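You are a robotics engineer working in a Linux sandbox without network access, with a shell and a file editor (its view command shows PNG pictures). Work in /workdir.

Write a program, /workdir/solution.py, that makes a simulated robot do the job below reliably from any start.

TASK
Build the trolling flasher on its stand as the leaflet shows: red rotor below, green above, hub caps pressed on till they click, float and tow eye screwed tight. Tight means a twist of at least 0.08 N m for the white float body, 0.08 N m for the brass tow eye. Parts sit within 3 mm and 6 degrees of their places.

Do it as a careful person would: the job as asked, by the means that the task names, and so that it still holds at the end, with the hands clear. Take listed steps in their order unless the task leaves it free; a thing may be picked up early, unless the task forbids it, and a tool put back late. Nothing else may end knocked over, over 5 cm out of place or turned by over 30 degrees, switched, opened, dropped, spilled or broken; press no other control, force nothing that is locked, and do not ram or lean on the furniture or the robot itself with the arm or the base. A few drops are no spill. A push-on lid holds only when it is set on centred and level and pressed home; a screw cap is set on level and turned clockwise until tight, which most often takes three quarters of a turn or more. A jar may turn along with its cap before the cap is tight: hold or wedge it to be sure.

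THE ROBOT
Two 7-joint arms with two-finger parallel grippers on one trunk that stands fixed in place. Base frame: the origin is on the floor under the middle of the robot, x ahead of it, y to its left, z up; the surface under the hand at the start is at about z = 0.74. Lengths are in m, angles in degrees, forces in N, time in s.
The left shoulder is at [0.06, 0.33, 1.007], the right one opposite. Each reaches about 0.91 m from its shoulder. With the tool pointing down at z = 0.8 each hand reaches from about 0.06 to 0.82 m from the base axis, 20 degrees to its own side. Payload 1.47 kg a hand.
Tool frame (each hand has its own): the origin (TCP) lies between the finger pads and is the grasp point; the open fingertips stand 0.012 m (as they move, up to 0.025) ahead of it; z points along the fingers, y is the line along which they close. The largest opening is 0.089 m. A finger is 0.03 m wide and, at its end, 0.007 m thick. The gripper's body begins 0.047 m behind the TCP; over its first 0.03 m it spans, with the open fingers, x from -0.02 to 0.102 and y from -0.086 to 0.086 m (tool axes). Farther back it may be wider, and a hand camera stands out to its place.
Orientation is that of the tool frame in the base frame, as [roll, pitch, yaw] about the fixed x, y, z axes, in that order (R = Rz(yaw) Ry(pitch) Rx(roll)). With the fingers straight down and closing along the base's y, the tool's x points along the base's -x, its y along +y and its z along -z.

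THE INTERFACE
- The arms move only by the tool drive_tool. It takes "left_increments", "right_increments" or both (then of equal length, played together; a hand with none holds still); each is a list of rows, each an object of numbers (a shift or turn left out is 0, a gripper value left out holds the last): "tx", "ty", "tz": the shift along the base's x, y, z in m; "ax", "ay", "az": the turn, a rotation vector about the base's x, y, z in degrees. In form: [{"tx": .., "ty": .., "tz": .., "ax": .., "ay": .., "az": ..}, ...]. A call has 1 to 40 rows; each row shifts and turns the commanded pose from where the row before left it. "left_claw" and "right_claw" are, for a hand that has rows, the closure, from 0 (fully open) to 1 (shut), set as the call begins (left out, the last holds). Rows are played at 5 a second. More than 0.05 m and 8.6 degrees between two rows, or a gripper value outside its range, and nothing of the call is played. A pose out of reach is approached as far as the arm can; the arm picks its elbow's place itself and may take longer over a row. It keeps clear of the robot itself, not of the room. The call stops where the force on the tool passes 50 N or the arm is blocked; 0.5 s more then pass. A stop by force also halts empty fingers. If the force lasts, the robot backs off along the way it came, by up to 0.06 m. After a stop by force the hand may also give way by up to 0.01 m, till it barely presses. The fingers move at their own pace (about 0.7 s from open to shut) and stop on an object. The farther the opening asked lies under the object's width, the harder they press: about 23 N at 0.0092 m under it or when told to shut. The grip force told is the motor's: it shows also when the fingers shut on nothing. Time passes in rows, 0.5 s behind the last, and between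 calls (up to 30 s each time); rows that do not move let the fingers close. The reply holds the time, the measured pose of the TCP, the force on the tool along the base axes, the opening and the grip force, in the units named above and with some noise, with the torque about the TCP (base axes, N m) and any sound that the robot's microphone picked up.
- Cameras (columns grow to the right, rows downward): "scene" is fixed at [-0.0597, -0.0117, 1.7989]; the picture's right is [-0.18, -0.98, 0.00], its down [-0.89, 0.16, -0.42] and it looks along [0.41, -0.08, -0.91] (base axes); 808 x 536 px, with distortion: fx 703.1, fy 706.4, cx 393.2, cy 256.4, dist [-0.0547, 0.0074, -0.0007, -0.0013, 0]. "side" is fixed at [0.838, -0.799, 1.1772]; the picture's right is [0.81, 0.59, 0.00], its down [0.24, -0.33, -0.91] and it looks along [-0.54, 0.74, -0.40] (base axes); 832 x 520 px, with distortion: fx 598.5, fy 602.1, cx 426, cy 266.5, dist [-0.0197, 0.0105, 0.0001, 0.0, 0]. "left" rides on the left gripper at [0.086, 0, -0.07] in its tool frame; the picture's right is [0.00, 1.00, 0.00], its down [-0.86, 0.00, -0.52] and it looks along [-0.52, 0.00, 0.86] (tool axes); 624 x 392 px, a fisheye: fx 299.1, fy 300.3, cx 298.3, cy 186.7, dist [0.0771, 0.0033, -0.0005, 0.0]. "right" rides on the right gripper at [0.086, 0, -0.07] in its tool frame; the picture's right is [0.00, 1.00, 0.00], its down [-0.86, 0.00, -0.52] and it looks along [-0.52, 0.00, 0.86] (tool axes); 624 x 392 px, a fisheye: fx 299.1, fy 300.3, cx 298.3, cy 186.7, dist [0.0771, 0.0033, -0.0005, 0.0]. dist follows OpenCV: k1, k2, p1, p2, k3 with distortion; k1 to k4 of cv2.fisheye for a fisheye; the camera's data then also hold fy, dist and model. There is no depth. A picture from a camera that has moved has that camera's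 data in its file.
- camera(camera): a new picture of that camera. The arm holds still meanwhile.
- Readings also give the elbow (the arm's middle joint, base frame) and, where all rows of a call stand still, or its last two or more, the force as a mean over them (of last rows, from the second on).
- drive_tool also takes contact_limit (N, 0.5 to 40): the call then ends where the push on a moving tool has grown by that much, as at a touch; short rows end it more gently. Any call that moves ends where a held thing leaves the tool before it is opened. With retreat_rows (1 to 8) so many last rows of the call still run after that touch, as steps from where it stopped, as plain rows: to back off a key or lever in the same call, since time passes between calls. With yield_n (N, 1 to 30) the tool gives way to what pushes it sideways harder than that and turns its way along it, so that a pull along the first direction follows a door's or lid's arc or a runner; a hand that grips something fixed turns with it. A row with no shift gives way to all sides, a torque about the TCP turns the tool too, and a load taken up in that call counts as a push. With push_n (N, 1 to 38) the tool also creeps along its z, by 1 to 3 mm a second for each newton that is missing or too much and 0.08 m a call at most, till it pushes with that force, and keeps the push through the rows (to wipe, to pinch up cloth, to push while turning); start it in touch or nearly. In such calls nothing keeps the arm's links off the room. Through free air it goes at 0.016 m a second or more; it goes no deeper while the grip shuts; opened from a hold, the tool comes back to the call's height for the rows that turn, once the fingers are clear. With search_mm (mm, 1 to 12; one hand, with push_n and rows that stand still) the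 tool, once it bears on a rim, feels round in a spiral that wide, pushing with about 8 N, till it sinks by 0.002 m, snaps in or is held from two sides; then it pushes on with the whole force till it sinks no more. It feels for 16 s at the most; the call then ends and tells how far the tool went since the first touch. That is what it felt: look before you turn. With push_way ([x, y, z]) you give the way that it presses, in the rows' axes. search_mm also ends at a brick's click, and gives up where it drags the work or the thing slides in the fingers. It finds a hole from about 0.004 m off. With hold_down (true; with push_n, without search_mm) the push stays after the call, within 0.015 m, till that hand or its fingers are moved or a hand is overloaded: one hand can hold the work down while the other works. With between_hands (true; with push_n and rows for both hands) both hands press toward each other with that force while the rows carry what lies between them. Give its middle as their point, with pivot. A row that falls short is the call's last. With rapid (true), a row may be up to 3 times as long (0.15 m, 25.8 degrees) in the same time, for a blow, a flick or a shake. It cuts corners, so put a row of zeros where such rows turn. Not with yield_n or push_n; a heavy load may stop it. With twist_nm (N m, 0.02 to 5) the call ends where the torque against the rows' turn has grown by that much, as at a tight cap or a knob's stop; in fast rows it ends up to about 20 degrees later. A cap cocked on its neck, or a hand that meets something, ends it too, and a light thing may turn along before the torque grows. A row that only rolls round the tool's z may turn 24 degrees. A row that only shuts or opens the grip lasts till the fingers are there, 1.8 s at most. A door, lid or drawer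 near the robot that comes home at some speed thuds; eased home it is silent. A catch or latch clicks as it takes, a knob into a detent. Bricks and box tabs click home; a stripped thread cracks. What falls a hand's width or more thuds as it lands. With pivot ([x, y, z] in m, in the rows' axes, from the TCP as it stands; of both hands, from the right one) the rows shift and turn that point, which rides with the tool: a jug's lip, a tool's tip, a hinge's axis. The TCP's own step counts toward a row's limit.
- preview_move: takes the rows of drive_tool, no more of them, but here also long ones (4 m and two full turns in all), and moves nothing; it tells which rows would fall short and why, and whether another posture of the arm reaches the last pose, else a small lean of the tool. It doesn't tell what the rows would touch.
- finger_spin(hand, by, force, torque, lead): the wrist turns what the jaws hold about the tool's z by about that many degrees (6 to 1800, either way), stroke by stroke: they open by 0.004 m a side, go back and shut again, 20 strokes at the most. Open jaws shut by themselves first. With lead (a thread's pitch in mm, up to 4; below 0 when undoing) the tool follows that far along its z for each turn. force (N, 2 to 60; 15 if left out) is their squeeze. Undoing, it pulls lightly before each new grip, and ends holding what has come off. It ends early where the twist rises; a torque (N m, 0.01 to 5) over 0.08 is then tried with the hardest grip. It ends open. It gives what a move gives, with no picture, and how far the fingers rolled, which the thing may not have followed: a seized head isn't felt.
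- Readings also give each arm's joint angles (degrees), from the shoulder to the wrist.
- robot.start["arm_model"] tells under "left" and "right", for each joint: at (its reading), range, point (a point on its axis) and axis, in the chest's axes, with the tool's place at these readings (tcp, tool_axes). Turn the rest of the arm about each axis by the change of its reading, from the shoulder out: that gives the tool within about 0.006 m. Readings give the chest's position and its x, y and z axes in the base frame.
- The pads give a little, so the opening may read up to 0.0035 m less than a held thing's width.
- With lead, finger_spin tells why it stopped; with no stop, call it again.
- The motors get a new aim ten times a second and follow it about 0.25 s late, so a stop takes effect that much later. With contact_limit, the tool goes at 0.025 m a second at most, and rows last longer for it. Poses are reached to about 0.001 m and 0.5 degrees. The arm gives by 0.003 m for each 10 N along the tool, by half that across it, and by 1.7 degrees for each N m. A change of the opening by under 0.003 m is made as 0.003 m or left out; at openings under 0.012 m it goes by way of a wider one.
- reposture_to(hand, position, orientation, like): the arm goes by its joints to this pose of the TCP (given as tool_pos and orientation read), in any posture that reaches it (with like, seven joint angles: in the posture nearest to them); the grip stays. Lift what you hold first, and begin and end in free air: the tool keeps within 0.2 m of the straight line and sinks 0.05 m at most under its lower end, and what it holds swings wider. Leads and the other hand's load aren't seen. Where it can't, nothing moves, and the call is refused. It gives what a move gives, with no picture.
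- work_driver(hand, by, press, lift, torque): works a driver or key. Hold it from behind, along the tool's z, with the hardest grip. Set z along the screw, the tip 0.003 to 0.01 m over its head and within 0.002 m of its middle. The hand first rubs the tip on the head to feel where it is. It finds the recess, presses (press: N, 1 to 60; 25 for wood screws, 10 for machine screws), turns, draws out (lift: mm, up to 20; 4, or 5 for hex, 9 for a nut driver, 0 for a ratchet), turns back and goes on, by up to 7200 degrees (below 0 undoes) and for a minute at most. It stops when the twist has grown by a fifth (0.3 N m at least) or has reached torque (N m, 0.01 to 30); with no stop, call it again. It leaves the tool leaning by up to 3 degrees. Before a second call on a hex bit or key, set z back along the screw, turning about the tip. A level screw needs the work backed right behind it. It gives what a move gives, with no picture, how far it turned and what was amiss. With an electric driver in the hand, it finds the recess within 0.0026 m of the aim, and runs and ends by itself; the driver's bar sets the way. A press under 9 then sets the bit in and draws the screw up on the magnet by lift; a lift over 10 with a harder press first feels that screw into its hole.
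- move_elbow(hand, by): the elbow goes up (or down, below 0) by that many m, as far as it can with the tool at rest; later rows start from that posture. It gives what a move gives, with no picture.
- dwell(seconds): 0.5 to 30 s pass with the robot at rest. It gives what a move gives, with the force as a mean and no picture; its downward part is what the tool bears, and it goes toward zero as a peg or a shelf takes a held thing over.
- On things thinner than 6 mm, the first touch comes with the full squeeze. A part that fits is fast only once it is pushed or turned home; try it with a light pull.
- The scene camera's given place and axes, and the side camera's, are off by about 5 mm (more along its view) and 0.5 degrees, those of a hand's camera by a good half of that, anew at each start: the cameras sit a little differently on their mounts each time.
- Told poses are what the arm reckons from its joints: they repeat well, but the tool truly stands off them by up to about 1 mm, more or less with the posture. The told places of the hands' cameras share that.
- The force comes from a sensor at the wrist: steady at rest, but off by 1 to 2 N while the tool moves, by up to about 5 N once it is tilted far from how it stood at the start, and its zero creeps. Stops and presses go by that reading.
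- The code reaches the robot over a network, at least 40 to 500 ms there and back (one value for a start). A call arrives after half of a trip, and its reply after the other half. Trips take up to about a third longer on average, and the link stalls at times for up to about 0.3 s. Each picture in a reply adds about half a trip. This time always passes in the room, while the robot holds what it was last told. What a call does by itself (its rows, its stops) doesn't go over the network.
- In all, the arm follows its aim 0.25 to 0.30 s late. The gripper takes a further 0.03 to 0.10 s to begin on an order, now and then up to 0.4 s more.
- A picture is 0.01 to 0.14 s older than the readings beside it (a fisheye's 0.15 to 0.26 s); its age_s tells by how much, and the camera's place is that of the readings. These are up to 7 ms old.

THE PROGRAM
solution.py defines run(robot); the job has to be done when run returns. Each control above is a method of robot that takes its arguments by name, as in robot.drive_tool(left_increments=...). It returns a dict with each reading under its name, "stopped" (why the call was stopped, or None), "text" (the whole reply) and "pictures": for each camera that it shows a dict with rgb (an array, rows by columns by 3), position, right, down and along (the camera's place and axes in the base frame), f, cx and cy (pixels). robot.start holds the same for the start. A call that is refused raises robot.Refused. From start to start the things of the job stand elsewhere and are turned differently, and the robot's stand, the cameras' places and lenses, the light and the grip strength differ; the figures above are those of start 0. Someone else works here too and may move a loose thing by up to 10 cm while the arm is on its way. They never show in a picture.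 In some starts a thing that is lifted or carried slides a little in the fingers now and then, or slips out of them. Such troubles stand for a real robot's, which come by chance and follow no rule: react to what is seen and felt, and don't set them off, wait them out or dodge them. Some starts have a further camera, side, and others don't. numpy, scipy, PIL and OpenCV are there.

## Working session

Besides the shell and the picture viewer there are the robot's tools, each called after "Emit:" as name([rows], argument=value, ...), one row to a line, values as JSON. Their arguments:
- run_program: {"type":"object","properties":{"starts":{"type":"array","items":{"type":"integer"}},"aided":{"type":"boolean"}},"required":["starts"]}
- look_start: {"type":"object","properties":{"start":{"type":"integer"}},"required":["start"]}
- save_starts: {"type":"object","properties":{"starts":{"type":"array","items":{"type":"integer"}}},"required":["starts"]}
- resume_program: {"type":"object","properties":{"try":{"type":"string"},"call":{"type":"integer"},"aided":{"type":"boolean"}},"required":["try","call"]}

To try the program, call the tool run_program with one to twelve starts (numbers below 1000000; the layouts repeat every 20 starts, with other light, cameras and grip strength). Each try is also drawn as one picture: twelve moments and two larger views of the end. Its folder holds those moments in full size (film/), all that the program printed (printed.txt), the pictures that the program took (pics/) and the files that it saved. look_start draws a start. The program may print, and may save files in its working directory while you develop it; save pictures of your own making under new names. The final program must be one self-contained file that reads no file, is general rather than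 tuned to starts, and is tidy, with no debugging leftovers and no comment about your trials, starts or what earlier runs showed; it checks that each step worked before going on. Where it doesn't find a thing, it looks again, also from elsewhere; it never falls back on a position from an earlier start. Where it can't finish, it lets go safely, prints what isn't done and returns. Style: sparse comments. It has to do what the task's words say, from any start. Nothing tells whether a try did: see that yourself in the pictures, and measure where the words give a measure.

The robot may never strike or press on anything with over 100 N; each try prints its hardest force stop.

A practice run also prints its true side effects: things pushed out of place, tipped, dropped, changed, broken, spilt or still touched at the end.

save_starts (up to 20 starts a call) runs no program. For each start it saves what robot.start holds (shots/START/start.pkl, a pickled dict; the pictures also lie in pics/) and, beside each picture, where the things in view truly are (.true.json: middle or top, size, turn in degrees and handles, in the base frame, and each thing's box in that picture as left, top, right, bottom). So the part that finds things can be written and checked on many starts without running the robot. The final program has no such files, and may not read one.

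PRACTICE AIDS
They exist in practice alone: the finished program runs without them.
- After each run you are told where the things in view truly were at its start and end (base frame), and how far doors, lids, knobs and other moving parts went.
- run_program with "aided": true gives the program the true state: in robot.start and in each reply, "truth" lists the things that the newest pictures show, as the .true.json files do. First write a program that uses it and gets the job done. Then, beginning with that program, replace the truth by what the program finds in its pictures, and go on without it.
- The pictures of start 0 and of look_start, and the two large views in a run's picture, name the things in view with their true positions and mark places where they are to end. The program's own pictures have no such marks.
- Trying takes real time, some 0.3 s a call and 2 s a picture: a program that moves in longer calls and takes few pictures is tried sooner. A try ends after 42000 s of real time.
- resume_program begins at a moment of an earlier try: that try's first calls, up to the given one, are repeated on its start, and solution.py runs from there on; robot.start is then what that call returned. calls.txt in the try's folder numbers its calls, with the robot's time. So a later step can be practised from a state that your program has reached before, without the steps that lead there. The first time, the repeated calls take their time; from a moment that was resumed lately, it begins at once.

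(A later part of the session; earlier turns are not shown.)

```bash
cd /workdir; ls; ls src; wc -l src/*; cat dev/mk.sh dev/build.sh; cat tmp/resume.txt 2>/dev/null
```

```text
dev
old
pics
runs
shots
solution.py
src
start0
tmp
a_geom.py
b_shape.py
c_parts.py
d_view.py
e_fit.py
f_find.py
g_room.py
h_arm.py
i_hand.py
j_plan.py
k_tower.py
l_job.py
   108 src/a_geom.py
    93 src/b_shape.py
    91 src/c_parts.py
   208 src/d_view.py
    65 src/e_fit.py
   265 src/f_find.py
   137 src/g_room.py
   108 src/h_arm.py
   403 src/i_hand.py
   346 src/j_plan.py
   101 src/k_tower.py
   702 src/l_job.py
  2627 total
#!/bin/bash
cd /workdir; dev/build.sh; cat dev/sol.py "$@" dev/logwrap.py > solution.py; python -m pyflakes solution.py 2>/dev/null | head; python -c "import solution"
#!/bin/bash
cd /workdir; cat src/[a-z]_*.py dev/devtools.py > dev/sol.py
```

```bash
cd /workdir; cat src/l_job.py
```

```text
# ----------------------------------------------------------------- the job

PARKS = [(0.42, 0.38, 0.97), (0.36, 0.45, 1.0), (0.3, 0.42, 1.08), (0.3, 0.6, 1.0), (0.15, 0.62, 1.08)]
IN_HAND = (3, 0.6, 3, 1.5, 8, 1.5)
# Where a part is tried, one after the other, until it goes in.
PECKS = [0.9 * MM * math.sqrt(k) * turn(Z * 137.5 * k) @ X for k in range(19)]


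def perch(x, y, z):
    return pointing_down(180, [x, y, z]) @ pose(turn(Y * 15))


def landmarks(shape, T):
    return apply(T, shape.cloud[::len(shape.cloud) // 30 + 1])


def borne_out(verdict, colours=0.7, edges=0.35):
    return verdict[1] > colours and verdict[2] > edges


def fit_held(hand, views, play):
    """The held part's pose, with the views' offsets. Where it does not fit at once, it has slid along the pads."""
    kind, T, axes = hand.held, hand.T @ hand.grip, hand.T[:3, :3]
    pads = apply(hand.T, Z * 0.018)

    def fit(start):
        S, offsets = refine(kind.shape, start, views, (8, 4, 3, 2, 2), IN_HAND, axes, play, apply(inv(start), pads))
        return judge(kind.shape, S, views, offsets), unspun(kind, S, T), offsets

    best = fit(T)
    if not borne_out(best[0], 0.88, 0.6):
        slid = np.array([shifted(turned(T, turn(axes[:, 1] * a), pads), axes @ [x, 0, z] * MM)
                         for x, z, a in box(range(-8, 9, 4), range(-4, 13, 4), (-12, 0, 12))])
        merits = rough_merit(kind, slid[:, :3, :3], slid[:, :3, :3] @ kind.core + slid[:, :3, 3], views)
        other = max((fit(S) for S in slid[np.argsort(-merits)[:4]]), key=lambda found: found[0][0])
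        note('slid?', best[0][:3], other[0][:3], gap(other[1], T))
        if other[0][0] > best[0][0] + 0.15 * abs(best[0][0]) and other[0][2] > best[0][2] + 0.03:
            best = other
    note('grip', hand.name, (apply(best[1] @ inv(T), pads) - pads) @ axes / MM, turn_of(best[1] @ inv(T)) @ axes, 'judge', *best[0][1:3], 'opening', hand.opening)
    if not borne_out(best[0], 0.45, 0.3):
        raise Setback(f'the {kind.name} is not to be made out in the fingers')
    return best[1] @ kind.flip if upside_down(kind, best[1], views) else best[1], best[2]


def present_grasp(hand):
    return Grasps([(inv(hand.grip), hand.width, 0, True, 0)])


def over(hand, seat, height):
    """The tool's pose that holds the part at this height over the seat."""
    return shifted(seat, seat[:3, 2] * height) @ inv(hand.grip)


def height_over(hand, seat):
    return apply(inv(seat) @ hand.T, hand.grip[:3, 3])[2]


def swivel_opening(hand):
    """How far the fingers open to be clear of their part, also while they turn round it."""
    return hand.width + {'eye': 34, 'float': 10}.get(hand.held.sort, 2 * LEEWAY)


def moved_much(kind, A, B):
    return norm(apply(A, kind.core) - apply(B, kind.core)) > 3 * MM or gap(A, B)[1] > 6


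class Job:
    def __init__(self, robot):
        self.rig = Rig(robot)
        self.hands = list(self.rig.hands.values())
        self.room, self.tower, self.loose = None, Tower(None), []
        self.surveys, self.surveyed, self.undone = 0, False, []
        self.offered, self.unseen, self.slack = None, False, False
        self.start_afresh()

    def start_afresh(self):
        self.setbacks, self.since, self.misses, self.fastened = 0, 0, [], False
        for hand in self.hands:
            hand.tried = []

    @property
    def holder(self):
        return next((hand for hand in self.hands if hand.held), None)

    def bodies(self, but=None):
        """The parts, with the next one on its seat as long as it may be there unseen."""
        unseen = [(self.tower.wanted.shape, self.room.stand @ self.offered)] if self.unseen and not self.holder else []
        return bodies_of(thing for thing in self.loose + self.tower.parts if thing is not but) + unseen

    def space(self, hand=None, but=None):
        return Space(self.room, self.bodies(but), [hand.other.stance()] if hand else [])

    # Moving about

    def follow(self, hand, goal, roundabout=False):
        legs = self.space(hand).route(hand, goal, roundabout)
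        if roundabout: note('roundabout', hand.name, legs and len(legs))
        for T, q in legs or ():
            if q is None:
                hand.glide(T)
            else:
                hand.reposture(T, q)
        return legs is not None

    def park(self, hand, stances=()):
        """Takes the hand out of the way of these stances of the other arm."""
        for attempt in range(3):
            for T in self.space(hand).way_out(hand) if attempt == 2 else ():
                note('way out', hand.name, (T - hand.T)[:3, 3])
                hand.feel(T, 0.005, 5)
            for x, y, z in PARKS:
                goal = perch(x, y * hand.side, z)
                q = hand.chain.posture(goal)
                if q is not None and Space(self.room, self.bodies(), stances).clearance(hand.stance(goal, q), 0.03) > 0.025:
                    if gap(hand.T, goal)[0] < 0.01 or self.follow(hand, goal, attempt > 0):
                        return

    def get_to(self, hand, goal):
        """Takes the hand to the goal if there is a way. The other makes way if it has to and holds nothing."""
        q = hand.chain.posture(goal)
        if q is None:
            return False
        there = hand.stance(goal, q)
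        roomy = hand.other.held or Space(self.room, [], [hand.other.stance()]).from_others(there, 0.02) > 0.015
        if roomy and self.follow(hand, goal):
            return True
        if not hand.other.held:
            note('making way for', hand.name)
            self.park(hand.other, [there])
            if self.follow(hand, goal):
                return True
        note('by way of the park', hand.name)
        self.park(hand, [hand.other.stance()])
        return self.follow(hand, goal) or self.follow(hand, goal, True)

    def travel(self, hand, goal):
        if not self.get_to(hand, goal):
            raise Blocked(f'the {hand.name} hand has no free way')

    def open_up(self, hand):
        if hand.opening < OPEN - 2:
            for rise in (0, 0.02, 0.04, 0.07):
                T = shifted(hand.T, Z * rise)
                if self.space(hand).clearance(hand.stance(T, opening=OPEN), 0.005) > 0.004:
                    break
            if rise:
                self.travel(hand, T)
            hand.jaws(OPEN)

    # Looking

    def look_at(self, hand, points, bodies, others=None, **wishes):
        """Takes the hand to where its camera shows the points."""
        self.open_up(hand)
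        space = Space(self.room, self.bodies(), [] if others is None else others)
        banned = []
        while len(banned) < 6:
            goal = plan_look(hand, points, space, bodies + self.room.fixtures, banned, **wishes)
            if goal is None:
                break
            if self.follow(hand, goal) if hand.other.held else self.get_to(hand, goal):
                return
            note('viewpoint out of reach')
            banned.append(goal)
        raise Blocked('there is no place to look from')

    def view(self, hand, but=None):
        view = hand.look()
        view.blockers = self.room.fixtures + self.bodies(but)
        for shape, T in self.bodies(but) + [(STAND, self.room.stand)]:
            view.claim(shape, T)
        return view

    def scene(self):
        picture = self.rig.robot.camera(camera='scene')['pictures']['scene']
        return View(picture, colour_cast([picture['rgb']]))

    def find_trays(self):
        views = []
        for x, y in ((0.42, 0.38), (0.48, 0.27), (0.35, 0.22)):
            for hand in self.hands:
                goal = perch(x, y * hand.side, 0.97)
                hand.reposture(goal, hand.chain.posture(goal))
                views += hand.tune([hand.look()])
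            ground = Ground(views + [self.scene()])
            if len(ground.trays()) == 2:
                self.room = self.tower.room = Room(ground)
                self.room.trays = [(TRAY, T) for T in ground.trays()]
                return
        raise Setback('the trays are not to be seen')

    def survey(self):
        """Looks over the whole table for the trays, the stand and the parts that are still loose."""
        if self.room is None:
            self.find_trays()
        views, spread = [], 1 + 0.25 * (self.surveys % 3)
        for hand, (_, tray) in zip(self.hands, self.room.trays):
            self.open_up(hand)
            own = []
            for x, y in ((-0.06, -0.15), (0.03, -0.15), (0.03, 0), (-0.06, 0), (-0.06, 0.15), (0.03, 0.15)):
                for z in (0.94, 0.98, 1.02):
                    goal = perch(*(tray[:2, 3] + spread * np.array([x, y * hand.side])), z)
                    q = hand.chain.posture(goal)
                    if q is not None and self.space().clearance(hand.stance(goal, q), 0.02) > 0.015 and self.get_to(hand, goal):
                        own.append(hand.look())
                        break
            views += hand.tune(own) if self.room.stand is None else own
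        self.surveys += 1
        self.map_table(views)
        for view in views:
            view.blockers = self.room.fixtures + bodies_of(self.tower.parts)
            for shape, T in [(STAND, self.room.stand)] + bodies_of(self.tower.parts):
                view.claim(shape, T)
        things = find_things([kind for kind in KINDS.values() if self.tower.needs(kind)], views, self.room)
        self.loose = [thing for thing in things if not self.tower.touches(thing.core)]
        self.surveyed = True
        note('survey', self.room.stand[:2, 3], heading(self.room.stand[:3, 0]), [(t.kind.name, (t.core * 1000).round().astype(int).tolist(), round(angle(t.T[:3, 2], Z)), round(t.merit)) for t in self.loose])

    def map_table(self, views):
        ground = Ground(views + [self.scene()])
        trays, stand = ground.trays(), ground.stand()
        if self.room.stand is None:
            if len(trays) < 2 or stand is None:
                raise Lost('the trays or the stand are not to be seen')
            self.room = self.tower.room = Room(ground)
            self.room.stand = fit_flat(STAND, stand, views, (0, 90))[1]
        elif stand is not None and gap(stand, self.room.stand)[0] > 0.01:
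            yaw = wrap(heading(stand[:3, 0]) - heading(self.room.stand[:3, 0]), 180)
            stand = pose(turn(Z * yaw) @ self.room.stand[:3, :3], stand[:3, 3])
            fits = fit_flat(STAND, stand, views, (0, -90 * np.sign(yaw))), fit_flat(STAND, self.room.stand, views, (0,))
            self.tower.move(max(fits, key=lambda fit: fit[0])[1] @ inv(self.room.stand))
            note('stand refitted', fits[0][0], fits[1][0], self.room.stand[:2, 3])
        if len(trays) == 2:
            self.room.fit_trays(trays, views)

    def two_views(self, points, but, rise):
        hand, views = self.hands[int(points[:, 1].mean() < self.room.stand[1, 3])], []
        for _ in range(2):
            side = views[0].eye - points.mean(0) if views else None
            hiders = bodies_of(thing for thing in self.loose + self.tower.parts if thing is not but)
            self.look_at(hand, points, hiders, side=side, apart_by=45, rise=rise)
            views.append(self.view(hand, but))
        return views

    def missed(self, thing):
        return sum(norm(thing.core - place) < 0.015 for place in self.misses)

    def examine(self, thing, kind):
        """Measures a loose part from close by, and returns the views."""
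        views = self.two_views(landmarks(thing.shape, thing.T), thing, 55)
        doubtful = kind.sort == 'eye' or self.missed(thing) or thing.merit == np.inf
        found = identify({kind, thing.kind}, thing.core, views, self.room, thing, doubtful)
        if upside_down(found.kind, found.T, views):
            found = settle(found.kind, found.T @ found.kind.flip, 'free', views, self.room)
        note('examined', found.kind.name, found.lie, found.merit, 'moved', (found.core - thing.core) / MM, 'tilt', angle(thing.T[:3, 2], Z), angle(found.T[:3, 2], Z), *judge(found.shape, found.T, views)[1:3])
        show('examine ' + thing.kind.name, views, [(found.shape, found.T)], apply(found.T, found.shape.middle), max(0.025, found.shape.radius * 1.2))
        if found.merit < 60:
            self.misses.append(thing.core)
            raise Lost(f'the {thing.kind.name} is not where it was')
        vars(thing).update(vars(found))
        return views

    def likely(self, kind):
        """The loose parts of a kind, or else those that it may have been mistaken for."""
        ranked = sorted(self.loose, key=lambda thing: -thing.merit / (1 + self.missed(thing)))
        own = [thing for thing in ranked if thing.kind is kind][:self.tower.needs(kind)]
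        alike = [thing for thing in ranked if thing.kind.colour == kind.colour and thing not in own
                 and sum(other.kind is thing.kind for other in ranked) > self.tower.needs(thing.kind)]
        return own or alike

    # Taking a part

    def grasp(self, hand, kind, grasps, g, goal, bodies, anyhow=False):
        """Goes in from the standoff and shuts the fingers on the part."""
        width, start = grasps.width[g], backed(goal, (goal[:3, 3] - hand.T[:3, 3]) @ goal[:3, 2])
        space = Space(self.room, bodies)
        gape = max((GAPE, GAPE + 1, GAPE + 2), key=lambda gape: 0.2 * gape + min(
            space.of_bodies(gripper(backed(goal, back), width + 2 * gape)[:1], 0.005) / MM for back in (0, 0.01)))
        hand.drive(line(hand.order, start, 0.02, 8), width + 2 * gape, rest=1)
        hand.feel(goal, 0.005, 5)
        note('at grasp', (hand.T[:3, 3] - goal[:3, 3]) @ goal[:3, :3] / MM, hand.force, 'gape', gape)
        if gap(hand.T, goal)[0] < 2.5 * MM:
            hand.jaws(0)
            note('shut', hand.opening, 'of', width, hand.force, self.rig.reply[hand.name + '_grasp_force'])
            if hand.opening > 0.5 and (abs(hand.opening - width) < 2.5 or anyhow):
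                hand.held, hand.grip, hand.width, hand.sets = kind, inv(grasps.T[g]), hand.opening, grasps.sets[g]
                return
            hand.jaws(max(width, hand.opening) + 2 * gape)
        hand.glide(start)
        raise Lost(f'the fingers missed the {kind.name}')

    def stand_off(self, hand, goal, width):
        """Takes the hand to the start of its way in, with the fingers as wide as there is room for."""
        goal = backed(goal, STANDOFF)
        q = hand.chain.posture(goal)
        if q is None:
            raise Setback(f'the {hand.name} arm does not reach')
        space = Space(self.room, self.bodies(), [hand.other.stance()] if hand.other.held else [])
        opening = next((o for o in (OPEN, 65, 45) if o > width + 2 * GAPE
                        and space.clearance(hand.stance(goal, q, o), 0.008) > 0.007), width + 2 * GAPE)
        if opening < hand.opening - 2:
            hand.jaws(opening)
        self.travel(hand, goal)

    def holds(self, thing, grasps):
        places = twins(thing.kind, thing.T) if grasps is grasps_of(thing.kind) else np.array([thing.T])
        return {hand: Holds(hand, grasps, places, self.space(but=thing), False) for hand in self.hands}
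< truncated lines 309-422 >
...the views, and lines them up with the first. Returns how far off its model is."""
        F = pose(None, [*self.room.stand[:2, 3], self.tower.top()])
        shape, rest = self.tower.landmark(F)
        for view in views:
            view.blockers = rest + loose

        def fit(spin):
            T, offsets = refine(shape, F @ pose(turn(Z * spin)), views, (10, 5, 3, 2, 2), (4, 4, 0.7, 1, 1, 8), play=1.0,
                                pivot=np.zeros(3))
            return judge(shape, T, views, offsets), T, offsets

        best = fit(0)
        for spins in self.tower.spins():
            if not borne_out(best[0], 0.85, 0.62):
                other = max(map(fit, spins), key=lambda found: found[0][0])
                note('spun?', best[0][:3], other[0][:3], turn_of(other[1]))
                best = other if other[0][0] > best[0][0] and sum(other[0][1:3]) > sum(best[0][1:3]) else best
        verdict, T, offsets = best
        note('sight', (T[:3, 3] + offsets[0] - F[:3, 3]) / MM, turn_of(T), 'apart', (offsets[1] - offsets[0]) / MM, *verdict[1:3])
        if not borne_out(verdict, 0.62, 0.3):
            show('no tower', views, [(shape, T)], F[:3, 3], 0.06)
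            raise Lost('the stand is not as it was')
        T = shifted(T, offsets[0])
        for view, offset in zip(views, offsets):
            view.trim = offsets[0] - offset
            view.T, view.blockers = shifted(view.T, view.trim), rest + [(shape, T)]
        return T @ inv(F)

    def aim(self, hand):
        """Measures the held part and the tower against each other. Returns the sighting and its views."""
        views = [hand.look(), hand.other.look()]
        D = self.sight(views, [(hand.held.shape, hand.T @ hand.grip)])
        hand.grip = inv(hand.T) @ fit_held(hand, views, 0.25)[0]
        show('aim ' + hand.held.name, views, [(hand.held.shape, hand.T @ hand.grip), views[0].blockers[-1]], apply(hand.T, hand.grip[:3, 3]), 0.035, 360)
        return D, views

    def watch(self, hand, seat):
        """Takes the other hand to where it sees the part go in, out of the way of all that follows."""
        entry, T = self.tower.entry(), seat @ inv(hand.grip)
        mouth = apply(seat, Z * entry)
        poses = [shifted(T, Z * h) for h in np.linspace(0, entry + 0.035, 3 + int(entry / 0.02))]
        if hand.held.sort in SCREWED:
            poses += [turned(shifted(T, Z * h), turn(Z * a), mouth) for h in (0, 0.035) for a in range(-90, 91, 30) if a]
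        self.look_at(hand.other, mouth + box((-0.005, 0.005), (-0.005, 0.005), (0, 0.004, 0.009)),
                     bodies_of(self.tower.parts) + gripper(shifted(T, Z * (entry + 0.004)), hand.width),
                     [hand.stance(S, opening=swivel_opening(hand)) for S in poses],
                     side=apply(hand.T, MOUNT[:3, 3]) - mouth, rise=30)

    def set_on(self, hand, nominal):
        kind, grip, above = hand.held, hand.grip, over(hand, nominal, self.tower.entry() + 0.022)
        if (backed(hand.other.T, 0.1) - self.room.stand)[1, 3] * hand.other.side < 0.03:
            self.park(hand.other, [hand.stance()])
        self.travel(hand, above)
        self.watch(hand, nominal)
        D, views = self.aim(hand)
        if gap(D @ nominal, nominal)[0] > 0.007 or kind.sort == 'vane' and abs(heading(D[:3, 0])) > 6:
            self.tower.follow(D)
            raise Setback('the tower has shifted')
        if moved_much(kind, grip, hand.grip) and self.seat_for(hand, np.array([nominal])) is None:
            raise Setback(f'the {kind.name} has slid in the fingers')
        self.offered = inv(self.room.stand) @ nominal
        if not self.insert(hand, D @ nominal):
            hand.glide(shifted(hand.order, Z * 0.015))
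            raise Setback(f'the {kind.name} does not go in')
        later = [hand.look(), hand.other.look()]
        for view, before in zip(later, views):
            view.T, view.blockers = shifted(view.T, before.trim), before.blockers
        T = self.find_on_tower(later, [D @ nominal], [0])
        if T is None and kind.sort == 'eye' and self.fastened:
            T = D @ nominal
        if T is None or not self.accept(T, D):
            self.tower.follow(D)
            if not self.mend():
                raise Lost(f'the {kind.name} is not in its place')

    def insert(self, hand, seat):
        """Brings the part home and lets go. Where it lands on the rim, it is tried round about. Tells whether it went in."""
        entry, screwed = self.tower.entry(), hand.held.sort in SCREWED
        hand.drive(line(hand.order, over(hand, seat, entry + 0.004), 0.01), rest=5 * screwed)
        free = hand.force[2]
        note('before descent', apply(inv(seat) @ hand.T, hand.grip[:3, 3]) / MM, 'entry', entry / MM, 'lean', angle(hand.T[:3, 2], -Z), free)
        for offset in PECKS:
            place = shifted(seat, offset)
            if offset.any():
                raised, height = shifted(hand.order, Z * 0.003), max(height_over(hand, seat) + 0.003, entry + 0.002)
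                hand.drive([raised] + line(raised, over(hand, place, height), 0.01, 8))
            mouth = over(hand, place, max(entry - 0.008, 0))
            hand.drive(line(hand.order, mouth, 0.0015) + line(mouth, over(hand, place, -0.002), 0.003), contact_limit=6)
            note('down', apply(inv(seat) @ hand.T, hand.grip[:3, 3]) / MM, hand.force)
            if screwed and self.screw_on(hand, seat, free):
                return True
            if not screwed and height_over(hand, seat) < entry - 0.003:
                self.push_home(hand, seat)
                return True
        return False

    def screw_on(self, hand, seat, free):
        """Screws the part down if it has taken the thread, so that a light pull feels the tower's weight."""
        turning, opening = Turning(hand, seat), swivel_opening(hand)
        turns, deeper = (4.2, 0) if hand.held.sort == 'float' else (6, 0.006)
        turning.to(90, 8, 0.0015, twist_nm=0.1)
        down = hand.order
        hand.drive([shifted(down, Z * 0.0055)], rest=6)
        note('pulled', turning.reached, hand.force[2] - free)
        if hand.force[2] > free - 0.8:
            return False
        with hand.leaving(opening, seat[:3, 2] * 0.035):
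            hand.drive([down])
            self.fastened = turning.screw(180, opening, turns, deeper)
        return True

    def push_home(self, hand, seat):
        """Pushes a part that has gone in onto its seat. One that jams on a rod slides down when it is let go."""
        sort, height, axis = hand.held.sort, height_over(hand, seat), seat[:3, 2]
        with hand.leaving(hand.width + 2 * LEEWAY, axis * 0.035):
            if sort == 'cap':
                self.fastened = self.press(hand, seat)
            elif sort in ('keel', 'vane') and height > 0.002:
                hand.feel(shifted(hand.order, axis * -(height + 0.004)), 0.0015, 13)
                note('pushed on', height_over(hand, seat) / MM, hand.force)

    def press(self, hand, seat):
        """Presses a cap on. Tells whether it clicked."""
        for offset in PECKS[:5]:
            if height_over(hand, seat) > 0.004:
                hand.let_go(hand.width + 2 * LEEWAY + 2)
                hand.drive([shifted(hand.order, Z * 0.005)], rest=3)
                hand.feel(over(hand, shifted(seat, offset), 0.001), 0.003, 6)
                hand.jaws(0)
                note('freed', height_over(hand, seat) / MM, hand.opening)
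        if height_over(hand, seat) > 0.004:
            return False
        self.rig.sounds = ''
        for limit in (22, 31, 40):
            hand.feel(shifted(hand.order, seat[:3, 2] * -0.036), 0.001, limit)
            note('pressed', limit, hand.T[:3, 3] / MM, self.rig.sounds)
            if 'snap' in self.rig.sounds or 'click' in self.rig.sounds:
                return True
        return False

    def tighten(self):
        """Turns the topmost part tight with a new grip: the float by its body, as its thin rod slips in the fingers."""
        part = self.tower.parts[-1]
        plans = {hand: plan_stroke(hand, part, self.space(but=part)) for hand in self.hands}
        hand = min(plans, key=lambda hand: plans[hand][0])
        (cost, stroke), (grasp, span) = plans[hand], WRENCHES[part.kind.sort]
        note('wrench', hand.name, cost, stroke[0][1], stroke[-1][1])
        if cost == np.inf:
            raise Setback(f'the {part.kind.name} cannot be reached')
        self.park(hand.other, [hand.stance(T, q, OPEN) for T, q in stroke])
        self.stand_off(hand, stroke[0][0], grasp.width[0])
        shift = apply(self.last_look(hand, part, []), part.kind.core) - part.core
        T = shifted(part.T, shift)
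        self.grasp(hand, part.kind, grasp, 0, shifted(stroke[0][0], shift), self.bodies(part))
        opening = swivel_opening(hand)
        with hand.leaving(opening, Z * 0.02):
            self.slack = not Turning(hand, T, span / 2).screw(span, opening, 5)
        hand.glide(backed(hand.order, STANDOFF))
        if self.slack:
            raise Setback(f'the {part.kind.name} does not get tight')
        self.start_afresh()

    # Checking

    def find_on_tower(self, views, seats, heights):
        """The pose of the next part, if the views show it on or over one of the seats."""
        kind, fits = self.tower.wanted, []
        lean = 4 if kind.sort == 'vane' else 2
        for seat, height in itertools.product(seats, heights):
            for spin in range(0, 180, 30) if kind.sort == 'eye' else [0]:
                T = seat @ pose(turn(Z * spin), Z * height)
                for reaches in (8, 4, 3), (2, 2):
                    T, offsets = refine(kind.shape, T, views, reaches, (2, 2, 4, lean, lean, 15), play=0.4, pivot=np.zeros(3))
                    T = best_spin(kind, T, views) if kind.sort == 'hub' and reaches[0] > 2 else T
                fits.append((judge(kind.shape, T, views, offsets), T, seat))
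        verdict, T, seat = max(fits, key=lambda fit: fit[0][0])
        note('on tower', kind.name, (inv(seat) @ T)[:3, 3] / MM, turn_of(inv(seat) @ T), *verdict[1:3])
        show('placed ' + kind.name, views, [(kind.shape, T), views[0].blockers[-1]], apply(seat, Z * 0.01), 0.04, 360)
        return T if borne_out(verdict, 0.5, 0.4) else None

    def accept(self, T, D):
        """Counts the next part as built if it sits, and is fast where it has to be."""
        kind = self.tower.wanted
        seat = min(self.tower.seats(), key=lambda seat: sum(gap(D @ seat, T)))
        unheard = kind.sort == 'cap' and not self.fastened
        if not sits(kind, T, D @ seat) or unheard and self.setbacks < 4:
            return False
        self.undone += [f'no click from the {kind.name}'] * unheard
        spin = heading((inv(D) @ T @ inv(seat))[:3, 0]) if kind.sort in ('hub', 'eye') else 0
        self.tower.parts.append(Thing(kind, seat @ pose(turn(Z * spin)), 'built'))
        self.tower.follow(D)
        self.loose = [thing for thing in self.loose if not self.tower.touches(thing.core)]
        self.offered, self.unseen = None, False
        self.slack = kind.sort in SCREWED and not self.fastened
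        self.start_afresh()
        return True

    def mend(self):
        """Looks whether the next part is on the tower, and goes on from there if it is."""
        kind, seats, entry = self.tower.wanted, self.tower.seats(), self.tower.entry()
        seats = seats if kind.sort == 'vane' else seats[:1]
        self.loose, self.unseen = [thing for thing in self.loose if thing.lie != 'built'], True
        views = self.two_views(np.vstack([apply(T, box((-0.01, 0.01), (-0.01, 0.01), (0.005, 0.012))) for T in seats]), None, 35)
        self.unseen = False
        for view in views:
            view.claimed[:] = 0
        D = self.sight(views, [(kind.shape, seats[0])] * (kind.sort != 'vane'))
        T = self.find_on_tower(views, D @ seats, np.arange(0, entry + 0.002, 0.007))
        if T is None:
            self.tower.follow(D)
            return False
        if self.accept(T, D):
            return True
        thing, seat = Thing(kind, T, 'built'), D @ seats[0]
        self.loose = [thing] + [other for other in self.loose if norm(other.core - thing.core) > 0.012]
        plan = plan_fetch(self.holds(thing, grasps_of(kind)), self.ends(thing))
        if not plan:
            raise Lost(f'the {kind.name} is stuck on the tower')
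        hand = self.pick(thing, views, plan)
        if kind.sort == 'cap' and plan.purpose == 'set' and height_over(hand, seat) < entry - 0.003:
            self.push_home(hand, seat)
        else:
            self.lift(hand)
        raise Setback(f'the {kind.name} did not sit right')

    # The whole of it

    def advance(self):
        """Takes the next part one stage further."""
        hand = self.holder
        if hand and (not self.surveyed or self.setbacks - self.since > 2):
            return self.put_down(hand)
        if not self.surveyed:
            return self.survey()
        checkpoint(self)
        if hand:
            seat = self.seat_for(hand, self.tower.seats())
            return self.hand_over(hand) if seat is None else self.set_on(hand, seat)
        if self.slack and (self.setbacks < 3 or self.tower.complete):
            return self.tighten()
        if self.offered is None or not self.mend():
            self.fetch()

    def regroup(self):
        for hand in 2 * self.hands:
            self.park(hand, [hand.other.stance()])

    def withdraw(self, hand):
        for move in (self.put_down, self.park) if hand.held else (self.park,):
            try:
                move(hand)
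            except (Setback, self.rig.robot.Refused):
                if hand.held:
                    hand.held = None
                    hand.feel(shifted(hand.order, Z * -0.3), 0.01, 4)
                    hand.let_go()

    def build(self):
        trouble, blocked = None, False
        while (self.slack or not self.tower.complete) and self.setbacks < 9:
            try:
                if blocked:
                    blocked = False
                    self.regroup()
                self.advance()
            except (Setback, self.rig.robot.Refused) as setback:
                note('SETBACK', type(setback).__name__, setback)
                trouble, self.setbacks = setback, self.setbacks + 1
                self.surveyed &= not isinstance(setback, Lost)
                blocked, self.unseen = isinstance(setback, Blocked), self.offered is not None
        for hand in self.hands if self.room else ():
            self.withdraw(hand)
        left = [f'tightening the {part.kind.name}' for part in self.tower.parts[-1:] if self.slack]
        left += [name for name, _ in STEPS[len(self.tower.parts):]]
        if left:
            self.undone.append(', '.join(left) + f' ({trouble})')
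        print('Not done: ' + '; '.join(self.undone) if self.undone else 'The flasher is built.')


def run(robot):
    resumed(Job, robot).build()
```

```bash
cd /workdir; sed -n 305,425p src/l_job.py
```

```text
    def holds(self, thing, grasps):
        places = twins(thing.kind, thing.T) if grasps is grasps_of(thing.kind) else np.array([thing.T])
        return {hand: Holds(hand, grasps, places, self.space(but=thing), False) for hand in self.hands}

    def last_look(self, hand, thing, views):
        """A part's pose as the hand that is about to take it sees it."""
        kind, view = thing.kind, self.view(hand, thing)
        if thing.lie == 'built':
            view.claimed[:] = 0
        reaches = (10,) * (thing.lie == 'built') + (5, 3, 2, 2)
        T, offsets = refine(kind.shape, thing.T, [view] + views, reaches, SLACKS[thing.lie], play=0.8)
        T = unspun(kind, shifted(T, offsets[0]), thing.T)
        verdict = judge(kind.shape, T, [view])
        note('last look', (apply(T, kind.core) - thing.core) / MM, gap(T, thing.T)[1], *verdict[1:3])
        show('last look', [view], [(kind.shape, T)], thing.core)
        if not borne_out(verdict, 0.5 if kind.sort == 'eye' else 0.65, 0.3):
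            raise Lost(f'the {kind.name} has been moved')
        return T

    def pick(self, thing, views, plan):
        """Takes hold of a part as planned."""
        kind, (_, hand, grasps, g, place, purpose) = thing.kind, plan
        goal = place @ grasps.T[g]
        note('plan', plan[0], hand.name, 'width', grasps.width[g], 'q', grasps.cost[g], 'lean', angle(goal[:3, 2], -Z), purpose, 'model' if grasps is grasps_of(kind) else 'rough')
        hand.tried.append(goal)
        self.stand_off(hand, goal, grasps.width[g])
        self.misses.append(thing.core)
        T = self.last_look(hand, thing, views)
        self.grasp(hand, kind, grasps, g, T @ inv(thing.T) @ goal, self.bodies(thing) + [(kind.shape, T)], purpose == 'move')
        self.loose.remove(thing)
        self.since = self.setbacks
        return hand

    def lift(self, hand):
        """Raises the held part off what it lies on, or off the rod."""
        low = apply(hand.T @ hand.grip, hand.held.shape.vertices)[:, 2].min()
        threaded = self.tower.parts and norm((hand.T @ hand.grip - self.room.stand)[:2, 3]) < 0.008
        hand.glide(shifted(hand.order, Z * max(LIFT, self.tower.top() + 0.012 - low if threaded else 0)))

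    def ends(self, but=None):
        grasps, seats = grasps_of(self.tower.wanted), self.tower.seats()
        return {hand: Holds(hand, grasps, seats, self.space(but=but), True) for hand in self.hands}

    def fetch(self):
        """Picks up the next part. One that is hemmed in is first moved into the open."""
        kind, ends, hemmed = self.tower.wanted, self.ends(), []
        for thing in self.likely(kind):
            views = self.examine(thing, kind)
            if thing.kind is kind:
                plan = plan_fetch(self.holds(thing, grasps_of(kind)), ends)
                if plan:
                    return self.lift(self.pick(thing, views, plan))
                note('no plan')
                hemmed.append((thing, views))
        for rough, (thing, views) in itertools.product((False, True), hemmed):
            grasps = rough_grasps(kind, thing.T) if rough else grasps_of(kind)
            plan = plan_pick(self.holds(thing, grasps), 'move', lambda hand: 0, lambda hand, g: (0,))
            if plan:
                hand = self.pick(thing, views, plan)
                self.lift(hand)
                self.put_down(hand)
                raise Setback(f'the {kind.name} had to be moved into the open')
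        raise Lost(f'there is no {kind.name} to be had')

    def put_down(self, hand):
        """Lays the held part where there is room, upright if the grip allows."""
        kind, space = hand.held, self.space()
        spots, ups = space.open_spots(), [*(kind.ups or [Z]), -hand.grip[2, :3]]
        for drop, up in itertools.product((0.001, 0.005, 0.012), ups):
            places = rests(kind, up, spots, drop, space)
            found = len(places) and Holds(hand, present_grasp(hand), places, space, False).exact(0)
            if found and self.get_to(hand, shifted(found[1], Z * 0.03) @ inv(hand.grip)):
                hand.feel(shifted(hand.order, Z * -0.031), 0.003, 3)
                self.loose.append(Thing(kind, hand.T @ hand.grip, merit=np.inf))
                self.offered, self.unseen = None, False
                note('put down', found[1][:3, 3], 'up', up, 'drop', drop / MM, (hand.T @ hand.grip - found[1])[:3, 3] / MM)
                hand.let_go()
                return hand.glide(backed(hand.order, STANDOFF))
        raise Setback(f'there is no place to lay the {kind.name} down')

    def hand_over(self, giver):
        taker, kind, ends = giver.other, giver.held, self.ends()
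        grasps = grasps_of(kind)
        found = taking_over(inv(giver.grip), giver.width, ends[taker])
        place = found and plan_meeting(giver, grasps.T[found[1]], grasps.width[found[1]], self.space())
        if place is None:
            self.put_down(giver)
            raise Setback(f'the {kind.name} cannot be handed over as it is held')
        g = found[1]
        note('hand over', found[0], 'width', grasps.width[g], 'q', grasps.cost[g], 'at', place[:3, 3])
        self.open_up(taker)
        self.travel(giver, place @ inv(giver.grip))
        self.stand_off(taker, giver.T @ giver.grip @ grasps.T[g], grasps.width[g])
        views, before = [taker.look(), giver.look()], giver.T @ giver.grip
        T, offsets = fit_held(giver, views, 0.8)
        show('hand over', views, [(kind.shape, T)], apply(T, kind.core), 0.04)
        giver.grip = inv(giver.T) @ shifted(T, offsets[1])
        T = shifted(T, offsets[0])
        if moved_much(kind, giver.T @ giver.grip, before):
            if taking_over(inv(giver.grip), giver.width, ends[taker], g) is None:
                raise Setback(f'the {kind.name} has slid in the fingers')
            self.stand_off(taker, T @ grasps.T[g], grasps.width[g])
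        self.grasp(taker, kind, grasps, g, T @ grasps.T[g], [(kind.shape, T)] + gripper(T @ inv(giver.grip), giver.opening))
        giver.let_go()
        giver.glide(backed(giver.order, STANDOFF))

    # Setting it on

    def seat_for(self, hand, seats):
        """The seat on which the hand can set its part as it holds it, or None."""
        if hand.held.sort in SCREWED:
            seats = seats[np.abs(hand.chain.roll(seats @ inv(hand.grip))) < 45]
        found = hand.sets and len(seats) and Holds(hand, present_grasp(hand), seats, self.space(), True).exact(0)
        return found[1] if found else None

    def sight(self, views, loose):
        """Finds the tower in the views, and lines them up with the first. Returns how far off its model is."""
        F = pose(None, [*self.room.stand[:2, 3], self.tower.top()])
        shape, rest = self.tower.landmark(F)
        for view in views:
```

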